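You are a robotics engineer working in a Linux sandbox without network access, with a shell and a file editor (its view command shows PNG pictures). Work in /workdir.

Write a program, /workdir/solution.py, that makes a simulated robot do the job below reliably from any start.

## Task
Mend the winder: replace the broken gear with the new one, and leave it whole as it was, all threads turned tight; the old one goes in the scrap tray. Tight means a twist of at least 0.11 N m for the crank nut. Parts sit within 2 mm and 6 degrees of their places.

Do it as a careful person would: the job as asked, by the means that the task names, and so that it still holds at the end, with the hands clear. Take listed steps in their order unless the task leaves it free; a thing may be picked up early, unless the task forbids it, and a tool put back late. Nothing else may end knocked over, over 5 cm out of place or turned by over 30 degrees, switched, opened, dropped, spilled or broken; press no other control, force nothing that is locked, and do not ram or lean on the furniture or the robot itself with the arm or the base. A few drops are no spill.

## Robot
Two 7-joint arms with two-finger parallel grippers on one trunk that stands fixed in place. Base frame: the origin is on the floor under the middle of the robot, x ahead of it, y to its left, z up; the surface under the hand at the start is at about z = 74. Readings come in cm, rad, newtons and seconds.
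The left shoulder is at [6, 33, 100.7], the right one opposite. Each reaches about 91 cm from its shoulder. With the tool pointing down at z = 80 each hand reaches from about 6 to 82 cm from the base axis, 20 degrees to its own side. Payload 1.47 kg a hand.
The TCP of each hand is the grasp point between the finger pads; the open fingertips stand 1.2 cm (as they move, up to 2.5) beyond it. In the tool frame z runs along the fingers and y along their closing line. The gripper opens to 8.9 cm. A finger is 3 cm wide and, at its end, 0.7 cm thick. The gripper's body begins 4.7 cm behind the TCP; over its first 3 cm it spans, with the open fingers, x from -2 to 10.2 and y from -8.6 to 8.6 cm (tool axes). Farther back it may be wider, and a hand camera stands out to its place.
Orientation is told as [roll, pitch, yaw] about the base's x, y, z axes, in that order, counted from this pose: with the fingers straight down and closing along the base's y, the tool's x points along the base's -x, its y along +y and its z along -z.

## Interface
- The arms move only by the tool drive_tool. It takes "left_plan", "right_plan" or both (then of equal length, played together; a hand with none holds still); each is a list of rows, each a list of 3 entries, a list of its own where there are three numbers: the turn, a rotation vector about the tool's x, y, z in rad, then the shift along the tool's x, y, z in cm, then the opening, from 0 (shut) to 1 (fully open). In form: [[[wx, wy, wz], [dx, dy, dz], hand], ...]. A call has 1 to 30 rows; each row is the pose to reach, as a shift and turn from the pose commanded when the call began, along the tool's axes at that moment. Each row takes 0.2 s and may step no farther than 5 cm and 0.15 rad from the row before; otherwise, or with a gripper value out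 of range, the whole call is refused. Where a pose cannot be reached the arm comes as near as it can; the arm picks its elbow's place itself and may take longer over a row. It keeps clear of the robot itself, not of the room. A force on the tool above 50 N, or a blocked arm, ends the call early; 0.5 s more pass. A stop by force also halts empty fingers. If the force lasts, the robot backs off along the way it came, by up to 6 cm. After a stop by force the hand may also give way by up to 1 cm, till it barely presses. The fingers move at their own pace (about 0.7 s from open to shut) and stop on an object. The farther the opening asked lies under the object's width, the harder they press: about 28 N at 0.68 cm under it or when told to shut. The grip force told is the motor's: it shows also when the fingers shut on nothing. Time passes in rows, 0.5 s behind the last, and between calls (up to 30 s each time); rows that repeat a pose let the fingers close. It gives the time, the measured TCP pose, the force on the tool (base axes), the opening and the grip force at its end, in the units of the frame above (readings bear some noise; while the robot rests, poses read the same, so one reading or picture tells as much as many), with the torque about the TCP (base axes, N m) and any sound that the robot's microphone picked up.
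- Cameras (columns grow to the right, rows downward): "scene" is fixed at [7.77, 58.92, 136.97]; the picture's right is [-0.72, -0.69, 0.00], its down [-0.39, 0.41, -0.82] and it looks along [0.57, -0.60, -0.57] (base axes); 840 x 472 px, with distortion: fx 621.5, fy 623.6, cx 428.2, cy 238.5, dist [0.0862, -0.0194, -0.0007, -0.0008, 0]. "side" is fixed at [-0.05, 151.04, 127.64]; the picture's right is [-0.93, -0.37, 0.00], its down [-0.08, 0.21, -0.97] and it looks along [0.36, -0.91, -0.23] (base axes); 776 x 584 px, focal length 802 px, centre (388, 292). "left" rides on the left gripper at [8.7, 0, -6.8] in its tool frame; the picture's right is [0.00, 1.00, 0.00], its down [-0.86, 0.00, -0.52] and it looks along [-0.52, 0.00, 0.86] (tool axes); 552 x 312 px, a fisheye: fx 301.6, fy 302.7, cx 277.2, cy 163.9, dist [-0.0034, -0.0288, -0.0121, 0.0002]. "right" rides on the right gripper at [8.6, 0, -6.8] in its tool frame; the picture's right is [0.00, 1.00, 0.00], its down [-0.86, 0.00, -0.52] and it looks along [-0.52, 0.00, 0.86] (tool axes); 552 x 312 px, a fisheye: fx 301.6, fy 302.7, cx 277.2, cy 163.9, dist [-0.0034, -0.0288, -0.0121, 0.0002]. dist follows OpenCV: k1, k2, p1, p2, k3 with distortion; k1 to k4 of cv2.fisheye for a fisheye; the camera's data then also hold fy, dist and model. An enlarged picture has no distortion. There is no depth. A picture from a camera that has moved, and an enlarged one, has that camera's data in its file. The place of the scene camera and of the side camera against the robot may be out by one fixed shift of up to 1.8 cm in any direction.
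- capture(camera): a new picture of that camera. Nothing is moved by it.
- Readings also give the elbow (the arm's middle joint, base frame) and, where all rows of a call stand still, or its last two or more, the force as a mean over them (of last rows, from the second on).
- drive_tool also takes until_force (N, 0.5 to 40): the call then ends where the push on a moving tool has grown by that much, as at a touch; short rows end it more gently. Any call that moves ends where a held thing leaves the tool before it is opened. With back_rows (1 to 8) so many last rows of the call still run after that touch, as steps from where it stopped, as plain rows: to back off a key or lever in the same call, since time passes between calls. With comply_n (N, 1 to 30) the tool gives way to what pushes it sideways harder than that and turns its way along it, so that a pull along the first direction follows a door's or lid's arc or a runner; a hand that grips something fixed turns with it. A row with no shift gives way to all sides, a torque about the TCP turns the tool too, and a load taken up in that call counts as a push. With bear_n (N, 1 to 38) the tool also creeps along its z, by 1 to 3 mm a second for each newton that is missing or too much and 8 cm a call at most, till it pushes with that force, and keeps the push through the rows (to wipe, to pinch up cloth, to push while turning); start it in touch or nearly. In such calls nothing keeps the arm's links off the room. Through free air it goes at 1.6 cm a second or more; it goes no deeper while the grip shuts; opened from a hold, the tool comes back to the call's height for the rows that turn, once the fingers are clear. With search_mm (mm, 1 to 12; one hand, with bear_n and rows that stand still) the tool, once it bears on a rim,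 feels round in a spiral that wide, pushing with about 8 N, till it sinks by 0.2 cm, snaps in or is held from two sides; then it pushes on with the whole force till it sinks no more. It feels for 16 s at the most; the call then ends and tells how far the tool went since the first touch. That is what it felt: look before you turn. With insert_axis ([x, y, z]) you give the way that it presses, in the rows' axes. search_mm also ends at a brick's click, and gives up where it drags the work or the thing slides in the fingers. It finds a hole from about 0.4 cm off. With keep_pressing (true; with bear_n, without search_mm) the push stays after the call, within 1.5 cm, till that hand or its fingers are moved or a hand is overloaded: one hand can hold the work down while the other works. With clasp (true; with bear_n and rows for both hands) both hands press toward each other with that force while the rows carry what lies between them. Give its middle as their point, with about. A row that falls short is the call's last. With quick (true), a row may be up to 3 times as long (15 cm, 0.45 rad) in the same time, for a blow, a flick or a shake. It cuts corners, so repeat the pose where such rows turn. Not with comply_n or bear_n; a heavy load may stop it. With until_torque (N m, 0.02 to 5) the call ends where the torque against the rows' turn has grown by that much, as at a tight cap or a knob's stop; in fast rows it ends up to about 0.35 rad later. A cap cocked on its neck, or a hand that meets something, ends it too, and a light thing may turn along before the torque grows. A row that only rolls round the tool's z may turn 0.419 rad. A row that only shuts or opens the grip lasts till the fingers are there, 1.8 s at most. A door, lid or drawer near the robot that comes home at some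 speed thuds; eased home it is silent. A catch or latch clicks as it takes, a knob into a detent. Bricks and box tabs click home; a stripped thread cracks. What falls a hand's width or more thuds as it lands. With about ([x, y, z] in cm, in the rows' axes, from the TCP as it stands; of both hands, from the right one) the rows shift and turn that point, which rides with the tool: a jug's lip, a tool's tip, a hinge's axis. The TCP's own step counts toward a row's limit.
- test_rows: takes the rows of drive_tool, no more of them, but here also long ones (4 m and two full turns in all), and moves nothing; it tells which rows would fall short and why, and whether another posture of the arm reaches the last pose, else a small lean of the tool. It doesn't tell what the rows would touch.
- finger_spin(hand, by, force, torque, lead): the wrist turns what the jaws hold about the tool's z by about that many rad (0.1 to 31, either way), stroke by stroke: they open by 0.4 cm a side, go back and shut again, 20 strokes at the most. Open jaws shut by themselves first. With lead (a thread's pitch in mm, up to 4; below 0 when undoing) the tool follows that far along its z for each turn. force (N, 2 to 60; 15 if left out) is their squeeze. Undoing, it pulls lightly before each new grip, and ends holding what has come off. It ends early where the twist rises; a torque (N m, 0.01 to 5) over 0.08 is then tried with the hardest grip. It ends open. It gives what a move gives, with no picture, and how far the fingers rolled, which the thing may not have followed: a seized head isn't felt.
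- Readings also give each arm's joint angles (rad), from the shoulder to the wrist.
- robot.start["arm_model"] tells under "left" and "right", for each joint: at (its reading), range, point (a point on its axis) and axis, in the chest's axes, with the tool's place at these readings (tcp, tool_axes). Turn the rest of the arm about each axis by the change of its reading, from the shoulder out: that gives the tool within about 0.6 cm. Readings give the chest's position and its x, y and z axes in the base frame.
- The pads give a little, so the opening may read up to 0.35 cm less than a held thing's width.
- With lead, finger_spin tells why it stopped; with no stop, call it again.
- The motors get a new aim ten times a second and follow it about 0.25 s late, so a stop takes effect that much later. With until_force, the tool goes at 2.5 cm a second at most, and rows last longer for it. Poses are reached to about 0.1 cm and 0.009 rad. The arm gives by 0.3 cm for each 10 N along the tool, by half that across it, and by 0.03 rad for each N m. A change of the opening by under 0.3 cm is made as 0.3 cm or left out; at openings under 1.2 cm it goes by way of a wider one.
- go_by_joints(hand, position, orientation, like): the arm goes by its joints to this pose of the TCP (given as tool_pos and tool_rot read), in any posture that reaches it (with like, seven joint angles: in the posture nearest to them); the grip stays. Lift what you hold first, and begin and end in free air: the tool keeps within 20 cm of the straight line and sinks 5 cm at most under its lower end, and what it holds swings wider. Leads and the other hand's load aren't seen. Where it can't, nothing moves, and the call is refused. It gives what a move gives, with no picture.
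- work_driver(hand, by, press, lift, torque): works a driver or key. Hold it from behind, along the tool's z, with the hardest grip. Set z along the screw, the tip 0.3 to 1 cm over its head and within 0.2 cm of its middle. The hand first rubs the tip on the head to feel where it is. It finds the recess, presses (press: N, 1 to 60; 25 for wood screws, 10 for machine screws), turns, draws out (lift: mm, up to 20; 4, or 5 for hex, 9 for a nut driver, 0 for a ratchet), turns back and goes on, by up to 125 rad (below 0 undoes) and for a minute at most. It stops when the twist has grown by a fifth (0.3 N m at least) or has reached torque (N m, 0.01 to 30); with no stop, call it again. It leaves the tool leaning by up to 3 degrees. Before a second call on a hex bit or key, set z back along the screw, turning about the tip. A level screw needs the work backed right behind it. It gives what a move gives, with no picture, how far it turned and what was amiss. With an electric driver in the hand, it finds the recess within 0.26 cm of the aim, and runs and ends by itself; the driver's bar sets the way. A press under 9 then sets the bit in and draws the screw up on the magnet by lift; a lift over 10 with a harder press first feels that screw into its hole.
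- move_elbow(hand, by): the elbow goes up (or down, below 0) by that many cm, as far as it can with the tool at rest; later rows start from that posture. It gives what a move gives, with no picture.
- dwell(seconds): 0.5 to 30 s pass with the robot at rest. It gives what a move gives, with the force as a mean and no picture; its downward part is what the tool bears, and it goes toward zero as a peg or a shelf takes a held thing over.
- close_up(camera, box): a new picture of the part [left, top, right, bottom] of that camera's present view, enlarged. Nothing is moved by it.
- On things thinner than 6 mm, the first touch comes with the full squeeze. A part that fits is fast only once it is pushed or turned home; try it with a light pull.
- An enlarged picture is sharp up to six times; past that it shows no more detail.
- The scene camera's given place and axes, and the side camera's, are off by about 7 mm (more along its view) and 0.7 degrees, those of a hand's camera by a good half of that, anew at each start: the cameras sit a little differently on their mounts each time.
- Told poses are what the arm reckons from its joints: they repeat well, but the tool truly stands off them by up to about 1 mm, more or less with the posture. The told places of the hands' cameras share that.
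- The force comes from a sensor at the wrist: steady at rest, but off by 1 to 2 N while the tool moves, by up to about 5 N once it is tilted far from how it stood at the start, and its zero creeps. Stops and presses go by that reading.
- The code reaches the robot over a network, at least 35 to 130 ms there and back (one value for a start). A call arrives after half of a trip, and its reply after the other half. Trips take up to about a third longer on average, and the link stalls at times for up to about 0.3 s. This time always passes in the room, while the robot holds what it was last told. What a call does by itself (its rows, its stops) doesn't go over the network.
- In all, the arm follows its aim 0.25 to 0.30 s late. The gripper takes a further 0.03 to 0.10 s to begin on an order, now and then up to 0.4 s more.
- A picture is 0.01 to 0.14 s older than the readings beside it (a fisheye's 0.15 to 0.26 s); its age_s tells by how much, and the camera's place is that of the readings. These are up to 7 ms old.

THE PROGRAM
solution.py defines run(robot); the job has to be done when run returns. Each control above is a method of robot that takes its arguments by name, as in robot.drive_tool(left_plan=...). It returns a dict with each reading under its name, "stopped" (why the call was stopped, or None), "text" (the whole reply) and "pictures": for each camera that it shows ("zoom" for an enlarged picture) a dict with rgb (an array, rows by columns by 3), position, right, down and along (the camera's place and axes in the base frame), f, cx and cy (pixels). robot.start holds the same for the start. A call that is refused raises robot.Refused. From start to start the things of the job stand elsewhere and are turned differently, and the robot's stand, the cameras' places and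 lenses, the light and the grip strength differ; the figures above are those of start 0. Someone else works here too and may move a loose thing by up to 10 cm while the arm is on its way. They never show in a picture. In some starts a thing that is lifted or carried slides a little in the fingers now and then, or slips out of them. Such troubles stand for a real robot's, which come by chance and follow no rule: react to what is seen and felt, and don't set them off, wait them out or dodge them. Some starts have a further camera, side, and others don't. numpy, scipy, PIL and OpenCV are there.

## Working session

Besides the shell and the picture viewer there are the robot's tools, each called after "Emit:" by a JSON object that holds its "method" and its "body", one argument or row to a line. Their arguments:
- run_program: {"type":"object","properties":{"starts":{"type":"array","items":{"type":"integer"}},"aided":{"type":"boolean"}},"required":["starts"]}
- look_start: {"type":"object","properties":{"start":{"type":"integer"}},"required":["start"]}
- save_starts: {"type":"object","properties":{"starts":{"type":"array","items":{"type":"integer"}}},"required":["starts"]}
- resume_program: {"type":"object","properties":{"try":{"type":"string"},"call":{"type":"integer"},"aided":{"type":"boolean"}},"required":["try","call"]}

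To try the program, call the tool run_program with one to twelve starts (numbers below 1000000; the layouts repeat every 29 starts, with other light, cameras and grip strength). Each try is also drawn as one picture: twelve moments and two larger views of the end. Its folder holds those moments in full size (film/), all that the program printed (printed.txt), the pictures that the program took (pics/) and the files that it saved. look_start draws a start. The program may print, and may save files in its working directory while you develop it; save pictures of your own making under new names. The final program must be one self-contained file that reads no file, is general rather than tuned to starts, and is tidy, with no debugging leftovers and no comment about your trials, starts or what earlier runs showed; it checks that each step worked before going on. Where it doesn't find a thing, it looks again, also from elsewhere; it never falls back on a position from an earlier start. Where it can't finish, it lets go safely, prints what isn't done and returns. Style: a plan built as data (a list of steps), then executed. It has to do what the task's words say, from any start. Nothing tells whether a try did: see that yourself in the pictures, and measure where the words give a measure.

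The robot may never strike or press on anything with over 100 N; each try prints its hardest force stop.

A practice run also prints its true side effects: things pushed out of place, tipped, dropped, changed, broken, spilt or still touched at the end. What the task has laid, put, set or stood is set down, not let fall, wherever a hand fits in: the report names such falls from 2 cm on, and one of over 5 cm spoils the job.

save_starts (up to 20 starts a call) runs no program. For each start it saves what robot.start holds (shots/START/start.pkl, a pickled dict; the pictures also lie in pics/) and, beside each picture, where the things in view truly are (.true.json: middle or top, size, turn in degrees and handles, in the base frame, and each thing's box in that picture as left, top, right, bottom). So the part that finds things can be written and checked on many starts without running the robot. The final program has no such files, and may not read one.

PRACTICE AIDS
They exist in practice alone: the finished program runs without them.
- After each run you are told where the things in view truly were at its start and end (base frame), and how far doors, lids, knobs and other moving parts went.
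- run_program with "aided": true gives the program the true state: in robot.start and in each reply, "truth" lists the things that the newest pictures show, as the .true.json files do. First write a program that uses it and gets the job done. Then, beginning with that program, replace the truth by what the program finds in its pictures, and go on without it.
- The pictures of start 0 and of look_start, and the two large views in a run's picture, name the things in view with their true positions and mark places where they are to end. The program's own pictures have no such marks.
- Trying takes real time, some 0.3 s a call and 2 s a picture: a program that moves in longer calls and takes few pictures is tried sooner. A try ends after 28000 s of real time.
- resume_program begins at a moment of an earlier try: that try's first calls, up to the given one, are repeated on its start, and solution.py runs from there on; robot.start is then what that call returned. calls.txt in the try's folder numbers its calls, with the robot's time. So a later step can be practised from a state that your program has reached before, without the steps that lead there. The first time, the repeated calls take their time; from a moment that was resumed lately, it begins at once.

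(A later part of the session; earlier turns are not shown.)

```bash
cd /workdir; ls -la . src dev runs; cat src/a_geometry.py src/b_parts.py
```

```text
.:
total 40
drwxr-xr-x  8 agent agent 4096 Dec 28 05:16 .
drwxr-xr-x 22 root  root  4096 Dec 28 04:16 ..
drwxr-xr-x  2 agent agent 4096 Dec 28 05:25 dev
drwxr-xr-x  2 agent agent 4096 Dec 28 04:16 pics
drwxr-xr-x 15 agent agent 4096 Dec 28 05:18 runs
drwxr-xr-x 31 agent agent 4096 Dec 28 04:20 shots
-rw-r--r--  1 agent agent 5489 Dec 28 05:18 solution.py
drwxr-xr-x  2 agent agent 4096 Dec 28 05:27 src
drwxr-xr-x  3 agent agent 4096 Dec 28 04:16 start0

dev:
total 116
drwxr-xr-x 2 agent agent 4096 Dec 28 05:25 .
drwxr-xr-x 8 agent agent 4096 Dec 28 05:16 ..
-rw-r--r-- 1 agent agent 1061 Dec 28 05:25 d1.py
-rw-r--r-- 1 agent agent  391 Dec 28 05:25 d2.py
-rw-r--r-- 1 agent agent  524 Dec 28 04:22 e1.py
-rw-r--r-- 1 agent agent 1086 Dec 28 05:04 e10.py
-rw-r--r-- 1 agent agent 1590 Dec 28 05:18 e11.py
-rw-r--r-- 1 agent agent 1336 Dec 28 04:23 e2.py
-rw-r--r-- 1 agent agent 1109 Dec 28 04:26 e3.py
-rw-r--r-- 1 agent agent  674 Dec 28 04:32 e4.py
-rw-r--r-- 1 agent agent 1406 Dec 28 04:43 e5.py
-rw-r--r-- 1 agent agent 1756 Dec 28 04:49 e6.py
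-rw-r--r-- 1 agent agent 1198 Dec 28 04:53 e7.py
-rw-r--r-- 1 agent agent 2261 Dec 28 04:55 e8.py
-rw-r--r-- 1 agent agent 2046 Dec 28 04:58 e9.py
-rw-r--r-- 1 agent agent 1574 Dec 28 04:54 lay.py
-rw-r--r-- 1 agent agent 3899 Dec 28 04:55 lib0.py
-rwxr-xr-x 1 agent agent  195 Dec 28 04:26 log.sh
-rw-r--r-- 1 agent agent  783 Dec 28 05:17 m1.py
-rw-r--r-- 1 agent agent  743 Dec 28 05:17 m2.py
-rw-r--r-- 1 agent agent 1681 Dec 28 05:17 m3.py
-rw-r--r-- 1 agent agent  988 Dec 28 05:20 m4.py
-rw-r--r-- 1 agent agent 1037 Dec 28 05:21 m5.py
-rw-r--r-- 1 agent agent  978 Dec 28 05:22 m6.py
-rw-r--r-- 1 agent agent  750 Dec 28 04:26 mont.py
-rw-r--r-- 1 agent agent  457 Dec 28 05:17 mount0.pkl
-rw-r--r-- 1 agent agent  512 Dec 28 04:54 sheet.py
-rw-r--r-- 1 agent agent 5060 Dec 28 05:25 vis.py

runs:
total 60
drwxr-xr-x 15 agent agent 4096 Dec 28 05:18 .
drwxr-xr-x  8 agent agent 4096 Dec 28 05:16 ..
drwxr-xr-x  4 agent agent 4096 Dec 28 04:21 003_start0
drwxr-xr-x  4 agent agent 4096 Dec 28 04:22 004_start0
drwxr-xr-x  4 agent agent 4096 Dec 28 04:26 005_start0
drwxr-xr-x  4 agent agent 4096 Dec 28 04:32 006_start0
drwxr-xr-x  4 agent agent 4096 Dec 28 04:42 007_start0
drwxr-xr-x  4 agent agent 4096 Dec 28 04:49 008_start0
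drwxr-xr-x  4 agent agent 4096 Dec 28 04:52 009_start0
drwxr-xr-x  4 agent agent 4096 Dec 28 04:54 010_start0
drwxr-xr-x  4 agent agent 4096 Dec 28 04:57 011_start0
drwxr-xr-x  4 agent agent 4096 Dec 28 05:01 012_start0
drwxr-xr-x  4 agent agent 4096 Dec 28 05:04 013_start0
drwxr-xr-x  4 agent agent 4096 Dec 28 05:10 014_start0
drwxr-xr-x  4 agent agent 4096 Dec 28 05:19 015_start0

src:
total 52
drwxr-xr-x 2 agent agent  4096 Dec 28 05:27 .
drwxr-xr-x 8 agent agent  4096 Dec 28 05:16 ..
-rw-r--r-- 1 agent agent  6627 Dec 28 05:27 a_geometry.py
-rw-r--r-- 1 agent agent  5769 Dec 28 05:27 b_parts.py
-rw-r--r-- 1 agent agent 13109 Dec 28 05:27 c_vision.py
-rw-r--r-- 1 agent agent 10130 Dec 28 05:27 d_hand.py
import functools
import math

import cv2
import numpy as np
from scipy import fft
from scipy.spatial import ConvexHull
from scipy.spatial.transform import Rotation

TURN = 2 * math.pi
UP = np.array([0.0, 0.0, 1.0])


# ------------------------------------------------------------------ poses (4 x 4, cm)

def pose_of(axes=np.eye(3), position=(0, 0, 0)):
    pose = np.eye(4)
    pose[:3, :3], pose[:3, 3] = axes, position
    return pose


def rotation(vector):
    return Rotation.from_rotvec(np.array(vector, float)).as_matrix()


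def rotation_vector(axes):
    return Rotation.from_matrix(axes).as_rotvec()


def placed(x=0.0, y=0.0, z=0.0, yaw=0.0):
    return pose_of(rotation(UP * yaw), (x, y, z))


def raised(pose, height):
    return placed(z=height) @ pose


def apply(pose, points):
    return np.asarray(points) @ pose[:3, :3].T + pose[:3, 3]


def inverse(pose):
    return pose_of(pose[:3, :3].T, -pose[:3, :3].T @ pose[:3, 3])


def wrapped(angle, period=TURN):
    return (angle + period / 2) % period - period / 2


def yaw_of(pose):
    return math.atan2(pose[1, 0] - pose[0, 1], pose[0, 0] + pose[1, 1])


def tilt_of(pose):
    return math.acos(np.clip(pose[2, 2], -1, 1))


def levelled(pose):
    return placed(*pose[:3, 3], yaw_of(pose))


def distance(a, b):
    return float(np.linalg.norm(a[:3, 3] - b[:3, 3]))


def unit(vectors):
    return vectors / (np.linalg.norm(vectors, axis=-1, keepdims=True) + 1e-12)


# ------------------------------------------------------------------ shapes

def circle(radius, x=0.0, y=0.0, start=0.0, end=TURN, corners=32):
    angles = np.linspace(start, end, corners, endpoint=end - start < TURN)
    return np.column_stack([x + radius * np.cos(angles), y + radius * np.sin(angles)])


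def rectangle(x0, x1, half_width, radius=0.0):
    x0, x1, y = x0 + radius, x1 - radius, half_width - radius
    centres = [(x1, y), (x0, y), (x0, -y), (x1, -y)]
    if not radius:
        return np.array(centres)
    return np.vstack([circle(radius, *centre, i * TURN / 4, (i + 1) * TURN / 4, 6)
                      for i, centre in enumerate(centres)])


def square(side):
    return rectangle(-side / 2, side / 2, side / 2)


def toothed(count, flank, phase=0.0):
    """The outline of a wheel; flank lists (radius, half thickness) from a tooth's root to its tip."""
    tooth = np.array([(r, -w) for r, w in flank] + list(flank[::-1]))
    return np.vstack([tooth @ rotation(UP * (phase + i * TURN / count))[:2, :2].T
                      for i in range(count)])


def at_height(outline, z):
    return np.column_stack([outline, np.full(len(outline), z)])


class Shape:
    """A thing's edges, which pictures show, and its convex solids, which hide and obstruct."""

    def __init__(self, spacing):
        self.spacing = spacing
        self.lines = []
        self.skylines = []
        self.rounds = []
        self.solids = []

    def line(self, corners):
        legs = np.diff(corners, axis=0)
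        marks = np.concatenate([[0], np.cumsum(np.linalg.norm(legs, axis=1))])
        count = max(3, round(marks[-1] / self.spacing))
        along = (np.arange(count) + 0.5) * marks[-1] / count
        leg = np.searchsorted(marks, along) - 1
        tangents = unit(legs[leg])
        return corners[leg] + tangents * (along - marks[leg])[:, None], tangents

    def rim(self, outline, *heights):
        for z in heights:
            self.lines.append(self.line(at_height(np.vstack([outline, outline[:1]]), z)))

    def skyline(self, outline, z):
        """An upper edge that shows only on the far side, against what lies behind it."""
        self.skylines.append(self.line(at_height(np.vstack([outline, outline[:1]]), z)))

    def solid(self, outline, low, high, top=None):
        corners = np.vstack([at_height(outline, low), at_height(outline if top is None else top, high)])
        self.solids.append((corners, np.unique(ConvexHull(corners).equations.round(5), axis=0)))

    def block(self, outline, low, high):
        self.solid(outline, low, high)
        self.rim(outline, low, high)
        if len(outline) == 4:
            self.lines += [self.line(np.array([[*xy, low], [*xy, high]])) for xy in outline]

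    def round(self, radius, low, high, x=0.0, y=0.0, top=None):
        top = top or radius
        self.solid(circle(radius, x, y, corners=16), low, high, circle(top, x, y, corners=16))
        self.rounds.append((x, y, radius, low, top, high))

    def edges(self, eye):
        """Points on the edges and on the round parts' outlines as seen from eye, with their tangents."""
        lines = list(self.lines)
        for points, tangents in self.skylines:
            far = np.sum(np.cross(tangents, UP) * (eye - points), axis=1) < 0
            lines.append((points[far], tangents[far]))
        for x, y, radius, low, top, high in self.rounds:
            towards = math.atan2(eye[1] - y, eye[0] - x)
            ratio = (radius + (top - radius) * (eye[2] - low) / (high - low)) / math.hypot(eye[0] - x, eye[1] - y, 1e-6)
            if abs(ratio) < 0.9:
                for angle in (towards - math.acos(ratio), towards + math.acos(ratio)):
                    c, s = math.cos(angle), math.sin(angle)
                    lines.append(self.line(np.array([[x + radius * c, y + radius * s, low],
                                                     [x + top * c, y + top * s, high]])))
        return np.vstack([p for p, _ in lines]), np.vstack([t for _, t in lines])

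    def hides(self, points, eye, margin):
        """Which points lie behind or inside a solid grown by margin (all in the shape's own frame)."""
        hidden = np.zeros(len(points), bool)
        for _, planes in self.solids:
            start = points @ planes[:, :3].T + planes[:, 3] - margin
            slope = (eye - points) @ planes[:, :3].T
            crossing = -start / np.where(np.abs(slope) < 1e-9, 1e-9, slope)
            enter = np.where(slope < 0, crossing, 0).max(axis=1)
            leave = np.where(slope < 0, 1, crossing).min(axis=1)
            hidden |= np.maximum(enter, 0) < np.minimum(leave, 1)
        return hidden

    def cloud(self):
        """Points spread over the solids, to test them against obstacles."""
        points = []
        for corners, planes in self.solids:
            ticks = [np.linspace(a, b, 1 + math.ceil((b - a) / 1.2)) for a, b in zip(corners.min(0), corners.max(0))]
            lattice = np.stack(np.meshgrid(*ticks), axis=-1).reshape(-1, 3)
            points += [corners, lattice[np.all(lattice @ planes[:, :3].T + planes[:, 3] < 1e-3, axis=1)]]
        return np.vstack(points)


# ------------------------------------------------------------------ the parts, each with its foot at z = 0

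PINS = [(3.8, 3.8), (3.8, -3.8), (-11.38, 3.3), (-11.38, -3.3)]
IDLER_X, PINION_X = -6.04, -9.58
FINGER_OUTLINE = [[(1.5, 0.69, -1.5), (1.5, 0.69, -0.4)], [(1.4, 0.3, -0.08), (1.4, 0.62, -0.08)],
                  [(1.0, 0.0, -0.1), (-1.0, 0.0, -0.1)], [(-1.45, 0.0, -0.6), (-1.45, 0.0, -3.6)],
                  [(1.1, 0.85, -1.5), (1.1, 1.15, -1.5)], [(1.1, 1.27, -1.9), (1.1, 1.27, -3.6)]]


def base_shape():
    shape = Shape(0.2)
    shape.solid(rectangle(-13.75, 5.4, 5.4, 1.2), 0, 1.65)
    shape.rim(rectangle(-13.75, 5.4, 5.4, 1.2), 1.65)
    for x, y in PINS:
        shape.solid(circle(0.5, x, y, corners=8), 1.8, 3.05)
        shape.solid(circle(0.3, x, y, corners=8), 3.05, 3.75)
        shape.rim(circle(0.5, x, y), 3.05)
        shape.rim(circle(0.2, x, y), 3.75)
    shape.rim(circle(0.9), 1.86)
    shape.solid(circle(0.39, corners=12), 1.9, 5.3)
    shape.rim(circle(0.4), 5.3)
    shape.round(0.3, 5.3, 6.4)
    shape.rim(circle(0.2), 6.5)
    shape.rim(circle(0.38, IDLER_X), 2.9)
    shape.rim(circle(0.37, PINION_X), 5.15)
    shape.solid(rectangle(-15.0, -14.5, 0.2), 3.0, 9.0)
    shape.solid(rectangle(-15.0, -14.5, 0.8), 9.0, 10.6)
    return shape


def gear_shape():
    shape = Shape(0.13)
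    shape.rim(toothed(32, [(3.68, 0.21), (4.0, 0.15), (4.24, 0.06)]), 1.0)
    shape.solid(circle(3.7), 0, 1.0)
    shape.round(1.09, 1.0, 1.88)
    shape.rim(circle(1.09), 1.88)
    shape.block(square(1.4), 1.9, 3.26)
    shape.rim(circle(0.43), 3.28)
    return shape


def idler_shape():
    shape = Shape(0.13)
    shape.rim(toothed(16, [(1.68, 0.21), (2.0, 0.15), (2.24, 0.06)], TURN / 32), 1.0)
    shape.solid(circle(1.7), 0, 1.0)
    return shape


def pinion_shape():
    shape = Shape(0.1)
    shape.rim(toothed(12, [(1.18, 0.21), (1.5, 0.15), (1.74, 0.06)]), 1.0)
    shape.solid(circle(1.2), 0, 1.0)
    shape.round(1.09, 1.0, 1.88)
    shape.rim(circle(1.09), 1.88)
    shape.block(square(1.4), 1.9, 3.26)
    shape.rim(circle(0.43), 3.28)
    return shape


def guard_shape():
    shape = Shape(0.2)
    outline = rectangle(-12.38, 4.8, 4.8, 1.0)
    shape.solid(outline, 0, 0.3)
    shape.rim(outline, 0)
    shape.skyline(outline, 0.3)
    shape.solid(rectangle(-5.29, -4.29, 2.0), 0.3, 1.8)
    shape.rim(rectangle(-5.29, -4.29, 2.0), 1.75)
    for x, y in PINS:
        shape.rim(circle(0.4, x, y), 0.3)
    for x in (0, PINION_X):
        shape.rim(circle(1.2, x), 0.3)
    return shape


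def crank_shape():
    shape = Shape(0.1)
    neck = math.asin(0.9 / 1.4)
    outline = np.vstack([circle(1.4, 0, 0, neck, TURN - neck), circle(0.9, 3.9, 0, -TURN / 4, TURN / 4, 12)])
    shape.rim(outline, 0.07, 1.14)
    shape.rim(square(1.46), 1.15)
    shape.round(1.4, 0.06, 1.14)
    shape.solid(np.vstack([[(0, -0.9), (0, 0.9)], circle(0.9, 3.9, 0, -TURN / 4, TURN / 4, 7)]), 0, 1.14)
    shape.round(0.75, 1.6, 3.7, 3.9)
    shape.solid(circle(0.5, 3.9, corners=8), 1.2, 4.2)
    return shape


def nut_shape():
    shape = Shape(0.06)
    shape.round(1.08, 0.38, 1.3)
    shape.solid(circle(0.7, corners=12), 0, 1.4)
    shape.rim(circle(1.08), 0.38)
    shape.rim(circle(1.03), 1.4)
    shape.rim(circle(0.33), 1.4)
    return shape


def cone_shape():
    shape = Shape(0.18)
    shape.round(2.1, 0, 1.7)
    shape.rim(circle(2.1), 0)
    shape.solid(circle(3.6, corners=24), 1.7, 1.9)
    shape.rim(circle(3.61, corners=48), 1.68)
    shape.skyline(circle(3.61, corners=48), 1.9)
    shape.round(2.1, 1.9, 9.1, top=1.5)
    shape.rim(circle(2.1), 1.9)
    shape.rim(circle(1.5), 9.1)
    shape.solid(circle(1.5, corners=16), 9.1, 9.5, circle(1.2, corners=16))
    shape.rim(circle(1.2), 9.5)
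    return shape


def tray_shape():
    shape = Shape(0.3)
    shape.skyline(rectangle(-5.8, 5.8, 5.6, 1.0), 1.9)
    shape.rim(rectangle(-5.5, 5.5, 5.3, 0.8), 1.95)
    shape.rim(rectangle(-5.75, 5.75, 5.55, 1.0), 0.1)
    shape.solid(rectangle(-5.75, 5.75, 5.55, 1.0), 0, 0.4)
    for side in (-1, 1):
        shape.solid(rectangle(-0.1, 0.1, 5.3) + (side * 5.65, 0), 0, 1.9)
        shape.solid(rectangle(-5.5, 5.5, 0.1) + (0, side * 5.45), 0, 1.9)
    return shape


def board_shape():
    shape = Shape(0.8)
    shape.solid(rectangle(-33, 33, 12), 0, 0.8)
    shape.rim(rectangle(-33, 33, 12), 0)
    shape.skyline(rectangle(-33, 33, 12), 0.8)
    return shape


def tip_length(opening):
    """How far the fingertips stand beyond the TCP."""
    return float(np.interp(opening, [0, 1.2, 2.2, 4, 6, 7.5, 8.9], [2.41, 2.5, 2.52, 2.41, 2.13, 1.75, 1.24]))


@functools.lru_cache
def finger_shape(opening):
    """Both fingers in the tool's frame, with the outline that the hand's camera sees of them."""
    shape, tip = Shape(0.08), tip_length(opening)
    for side in (-1, 1):
        origin, mirror = np.array([0, side * opening / 2, tip]), (1, side, 1)
        for half_width, inner, outer, back, front in [(1.5, 0, 0.72, -5.0, 0), (1.2, 0.6, 1.3, -6.0, -1.4),
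                                                      (1.4, 0.6, 2.2, -8.0, -3.9)]:
            outline = rectangle(-half_width, half_width, (outer - inner) / 2) + (0, origin[1] + side * (inner + outer) / 2)
            shape.solid(outline, tip + back, tip + front)
        for ends in FINGER_OUTLINE:
            shape.lines.append(shape.line(origin + np.array(ends) * mirror))
    return shape


def palm_shape():
    """The gripper's body, the wrist and the camera, in the tool's frame."""
    shape = Shape(1.0)
    shape.solid(rectangle(-2.2, 2.2, 8.6), -7.7, -4.7)
    shape.solid(rectangle(-4.5, 4.5, 8.6), -12.0, -7.7)
    shape.solid(rectangle(-5.0, 5.0, 5.0), -28.0, -12.0)
    shape.solid(rectangle(6.0, 11.5, 2.5), -11.0, -4.7)
    return shape
```

```bash
cd /workdir; cat src/c_vision.py
```

```text
# ------------------------------------------------------------------ pictures, fitting and searching

class Body:
    """A shape at a pose. Its riders move with it. Sigma tells how far a fit may move it along and
    about the given axes; score is the share of its visible edges that the last fit found."""

    def __init__(self, shape, pose=np.eye(4), sigma=None, axes=np.eye(3), riders=()):
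        self.shape, self.pose = shape, pose.copy()
        self.sigma, self.axes = sigma, axes
        self.riders = list(riders)
        self.score = self.seen = 0.0

    def members(self):
        return [self, *self.riders]

    def corners(self):
        return np.vstack([apply(member.pose, corners) for member in self.members() for corners, _ in member.shape.solids])

    def middle(self):
        corners = self.corners()
        return (corners.min(axis=0) + corners.max(axis=0)) / 2

    def move_to(self, pose):
        change = pose @ inverse(self.pose)
        for member in self.members():
            member.pose = change @ member.pose

    def trial(self, pose, sigma=None, axes=np.eye(3)):
        """A copy of it at another pose."""
        copy = Body(self.shape, self.pose, sigma, axes, [Body(rider.shape, rider.pose) for rider in self.riders])
        copy.move_to(pose)
        return copy

    def hides(self, points, eye, margin=-0.02):
        hidden = np.zeros(len(points), bool)
        for member in self.members():
            into = inverse(member.pose)
            hidden[~hidden] = member.shape.hides(apply(into, points[~hidden]), apply(into, eye), margin)
        return hidden

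    def edges(self, eye):
        """The edge points that it does not hide from eye itself, and their tangents."""
        points, tangents = [], []
        for member in self.members():
            own_points, own_tangents = member.shape.edges(apply(inverse(member.pose), eye))
            points.append(apply(member.pose, own_points))
            tangents.append(own_tangents @ member.pose[:3, :3].T)
        points, tangents = np.vstack(points), np.vstack(tangents)
        shown = ~self.hides(points, eye)
        return points[shown], tangents[shown]


class View:
    """One picture of a hand's camera. The mount is the camera's true place within its told one."""

    def __init__(self, picture, told, mount, fingers):
        self.rgb = np.asarray(picture["rgb"])
        self.tones = cv2.GaussianBlur(np.sqrt(self.rgb.astype(np.float32) / 255 + 0.02), (0, 0), 0.8)
        self.grain = max(float(np.median(np.linalg.norm(np.diff(self.tones, axis=1), axis=2))), 0.0012)
        self.focal = np.array([picture["f"], picture.get("fy", picture["f"])])
        self.centre = np.array([picture["cx"], picture["cy"]]) - 0.5
        self.fisheye = picture["dist"] if picture.get("model") == "fisheye" else None
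        self.told, self.mount, self.fingers = told, mount, fingers
        covered = np.zeros(self.rgb.shape[:2], np.uint8)
        for corners, _ in fingers.shape.solids:
            cv2.fillConvexPoly(covered, cv2.convexHull(self.project(apply(fingers.pose, corners)).astype(np.int32)), 1)
        self.open = cv2.erode(1 - covered, np.ones((7, 7)), borderValue=0).astype(np.float32)

    @property
    def pose(self):
        return self.told @ self.mount

    @property
    def eye(self):
        return self.pose[:3, 3]

    def project(self, points):
        local = apply(inverse(self.pose), points)
        if self.fisheye is None:
            plane = np.clip(local[..., :2] / np.maximum(local[..., 2:], 1e-3), -8, 8)
        else:
            radius = np.linalg.norm(local[..., :2], axis=-1, keepdims=True) + 1e-9
            angle = np.minimum(np.arctan2(radius, local[..., 2:]), 1.35)
            bend = 1 + sum(k * angle ** (2 * i + 2) for i, k in enumerate(self.fisheye))
            plane = local[..., :2] / radius * angle * bend
        return plane * self.focal + self.centre

    def sample(self, image, pixels):
        return cv2.remap(image, pixels.astype(np.float32), None, cv2.INTER_LINEAR, borderMode=cv2.BORDER_REPLICATE)

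    def shows(self, points, others=()):
        pixels = self.project(points)
        shown = np.all((pixels > 4) & (pixels < np.array(self.rgb.shape[1::-1]) - 5), axis=1)
        for body, margin in [(self.fingers, 0.06)] + [(body, 0.0) for body in others]:
            shown[shown] = ~body.hides(points[shown], self.eye, margin)
        return shown

    def from_above(self, grid, z, cell):
        """The picture laid onto the level plane z, and which of the grid's cells it covers."""
        pixels = self.project(np.dstack([grid, np.full(grid.shape[:2], z)]))
        shrink = cell * self.focal[0] / max(self.eye[2] - z, 5.0)
        tones = cv2.GaussianBlur(self.tones, (0, 0), max(0.3 * shrink, 0.3))
        return self.sample(tones, pixels), self.sample(self.open, pixels) > 0.99

    def match(self, points, tangents, reach):
        """For each edge point: the offset (cm) to the picture's best edge within reach across it, the
        way that offset runs in space, how clear that edge is, and the pixels to a cm."""
        pixels = self.project(points)
        jacobian = np.stack([self.project(points + 0.01 * axis) - pixels for axis in np.eye(3)], axis=2) / 0.01
        along = unit(np.einsum("nij,nj->ni", jacobian, tangents))
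        across = along[:, ::-1] * (1, -1)
        gradient = np.einsum("ni,nij->nj", across, jacobian)
        scale = np.linalg.norm(gradient, axis=1) + 1e-6
        span = int(min(reach * np.median(scale), 30)) + 4
        steps = np.arange(-span, span + 1)
        line = pixels[:, None] + steps[None, :, None] * across[:, None]
        side = along[:, None] * np.clip(scale * 0.04, 1, 2.5)[:, None, None]
        before, middle, after = (self.sample(self.tones, line + k * side) for k in (-1, 0, 1))
        profile = (before + middle + after) / 3
        strength = np.linalg.norm(profile[:, 2:] - profile[:, :-2], axis=2) / 2
        skew = np.linalg.norm(after - before, axis=2)[:, 2:-2] / (2 * np.linalg.norm(side, axis=2) + 1e-6)
        low, peak, high = strength[:, :-2], strength[:, 1:-1], strength[:, 2:]
        offsets = steps[2:-2] + np.clip((high - low) / (2 * np.maximum(2 * peak - low - high, 1e-9)), -0.5, 0.5)
        clear = peak ** 2 / (peak ** 2 + (2.5 * self.grain) ** 2 + 4 * skew ** 2) * (peak >= low) * (peak > high)
        width = np.maximum(reach * scale, 1.5)[:, None]
        merit = clear * (peak / (peak.max(axis=1, keepdims=True) + 1e-9)) ** 0.3 * np.exp(-2 * (offsets / width) ** 2)
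        best = (np.arange(len(points)), merit.argmax(axis=1))
        return offsets[best] / scale, gradient / scale[:, None], clear[best], scale


def fit(bodies, views, others=(), reaches=(0.35, 0.2, 0.12, 0.07, 0.05), mount=None):
    """Moves the bodies till their edges lie on those in the pictures. A camera's mount, if given,
    is moved too, with the fingers in the pictures as a landmark."""
    priors = [body.pose.copy() for body in bodies]
    size = 6 * len(bodies) + 6
    for reach in reaches:
        edges = []
        for view in views:
            for i, body in enumerate(bodies):
                points, tangents = body.edges(view.eye)
                shown = view.shows(points, [other for other in [*bodies, *others] if other is not body])
                edges.append((view, body, i, apply(inverse(body.pose), points[shown]), tangents[shown] @ body.pose[:3, :3]))
            if view.mount is mount:
                edges.append((view, view.fingers, -1, *view.fingers.shape.edges(UP)))
        for _ in range(3):
            normal, pull = np.zeros((size, size)), np.zeros(size)
            tally = np.zeros((len(bodies) + 1, 2))
            for view, body, i, points, tangents in edges:
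                if len(points) < 3:
                    continue
                points = apply(body.pose, points)
                offset, gradient, clear, scale = view.match(points, tangents @ body.pose[:3, :3].T, reach)
                width = np.maximum(reach, 1.5 / scale)
                weight = clear * np.maximum(1 - (offset / width) ** 2, 0) ** 2 / width ** 2
                rows = np.zeros((len(points), size))
                if i >= 0:
                    rows[:, 6 * i:6 * i + 6] = np.hstack([gradient, np.cross(points - body.pose[:3, 3], gradient)])
                if view.mount is mount:
                    axes = view.pose[:3, :3]
                    rows[:, -6:] = -np.hstack([gradient @ axes, np.cross(points - view.eye, gradient) @ axes])
                normal += rows.T @ (rows * weight[:, None])
                pull += rows.T @ (offset * weight)
                tally[i] += (clear * (np.abs(offset) < np.maximum(0.04, 1.2 / scale))).sum(), len(points)
            for i, (body, prior) in enumerate(zip(bodies, priors)):
                axes = np.kron(np.eye(2), body.axes)
                stiffness = axes @ np.diag(np.array(body.sigma, float) ** -2) @ axes.T
                gone = np.concatenate([body.pose[:3, 3] - prior[:3, 3],
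                                       rotation_vector(body.pose[:3, :3] @ prior[:3, :3].T)])
                normal[6 * i:6 * i + 6, 6 * i:6 * i + 6] += stiffness
                pull[6 * i:6 * i + 6] -= stiffness @ gone
            stiffness = np.array([0.2] * 3 + [0.004] * 3) ** -2
            normal[-6:, -6:] += np.diag(stiffness)
            if mount is not None:
                pull[-6:] -= stiffness * np.concatenate([mount[:3, 3], rotation_vector(mount[:3, :3])])
            step = np.linalg.solve(normal, pull).reshape(-1, 6)
            for body, change, (hits, count) in zip(bodies, step, tally):
                body.move_to(pose_of(rotation(change[3:]) @ body.pose[:3, :3], body.pose[:3, 3] + change[:3]))
                body.score, body.seen = hits / max(count, 1), count
            if mount is not None:
                mount[:] = mount @ pose_of(rotation(step[-1, 3:]), step[-1, :3])
    return tally[-1, 0] / max(tally[-1, 1], 1)


def edge_directions(view, grid, z, cell):
    """The doubled direction of the edges in a picture laid onto the plane z, as a complex field."""
    tones, covered = view.from_above(grid, z, cell)
    slope = cv2.Sobel(tones, cv2.CV_32F, 1, 0) + 1j * cv2.Sobel(tones, cv2.CV_32F, 0, 1)
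    doubled = -np.sum(slope ** 2, axis=2)
    real, imaginary, energy = (cv2.GaussianBlur(layer * covered, (0, 0), 0.9)
                               for layer in (doubled.real, doubled.imag, np.sum(np.abs(slope) ** 2, axis=2)))
    return (real + 1j * imaginary) / (energy + (16 * view.grain) ** 2)


def search(body, views, span, period=TURN, count=4, allowed=None):
    """The poses at which the body's edges best match the pictures, when it is shifted level by up to
    span and turned about the vertical within period; each with its merit, the best first."""
    middle = body.middle()
    radius = np.linalg.norm((body.corners() - middle)[:, :2], axis=1).max()
    cell = float(np.clip(radius / 28, 0.11, 0.7))
    size = fft.next_fast_len(int(2 * (span + radius + 1) / cell))
    ticks = (np.arange(size) - size // 2) * cell
    grid = np.dstack(np.meshgrid(ticks + middle[0], ticks + middle[1]))
    yaws = np.arange(0, period, 1.6 * cell / radius) if period else [0.0]
    turns = [placed(*middle) @ placed(yaw=yaw) @ placed(*-middle) for yaw in yaws]
    fields, merits = {}, []
    for turn in turns:
        turned, spectrum, votes = body.trial(turn @ body.pose), 0, 0
        for view in views:
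            points, tangents = turned.edges(view.eye)
            levels = np.round((points[:, 2] - middle[2]) / 2)
            heights = middle[2] + 2 * levels
            here, ahead = (view.eye + (p - view.eye) * ((heights - view.eye[2]) / (p[:, 2] - view.eye[2]))[:, None]
                           for p in (points, points + 0.01 * tangents))
            direction = np.exp(2j * np.arctan2((ahead - here)[:, 1], (ahead - here)[:, 0]))
            column, row = np.round((here - middle)[:, :2] / cell).astype(int).T % size
            for level in np.unique(levels):
                if (view, level) not in fields:
                    fields[view, level] = fft.fft2(edge_directions(view, grid, middle[2] + 2 * level, cell))
                template, chosen = np.zeros((size, size), np.complex64), levels == level
                template[row[chosen], column[chosen]] = direction[chosen]
                spectrum = spectrum + fields[view, level] * np.conj(fft.fft2(template))
                votes += np.count_nonzero(template)
        merits.append(fft.ifft2(spectrum).real / votes)
    merits = np.array(merits) * (np.abs(grid - middle[:2]).max(axis=2) <= span)
    if allowed:
        merits *= allowed(grid)
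    found = []
    for _ in range(count):
        k, row, column = np.unravel_index(merits.argmax(), merits.shape)
        found.append((float(merits[k, row, column]), placed(ticks[column], ticks[row]) @ turns[k] @ body.pose))
        alike = np.abs(wrapped(np.array(yaws) - yaws[k], period or TURN)) < 0.15
        merits[np.ix_(alike, np.abs(ticks - ticks[row]) < 5 * cell, np.abs(ticks - ticks[column]) < 5 * cell)] = 0
    return found
```

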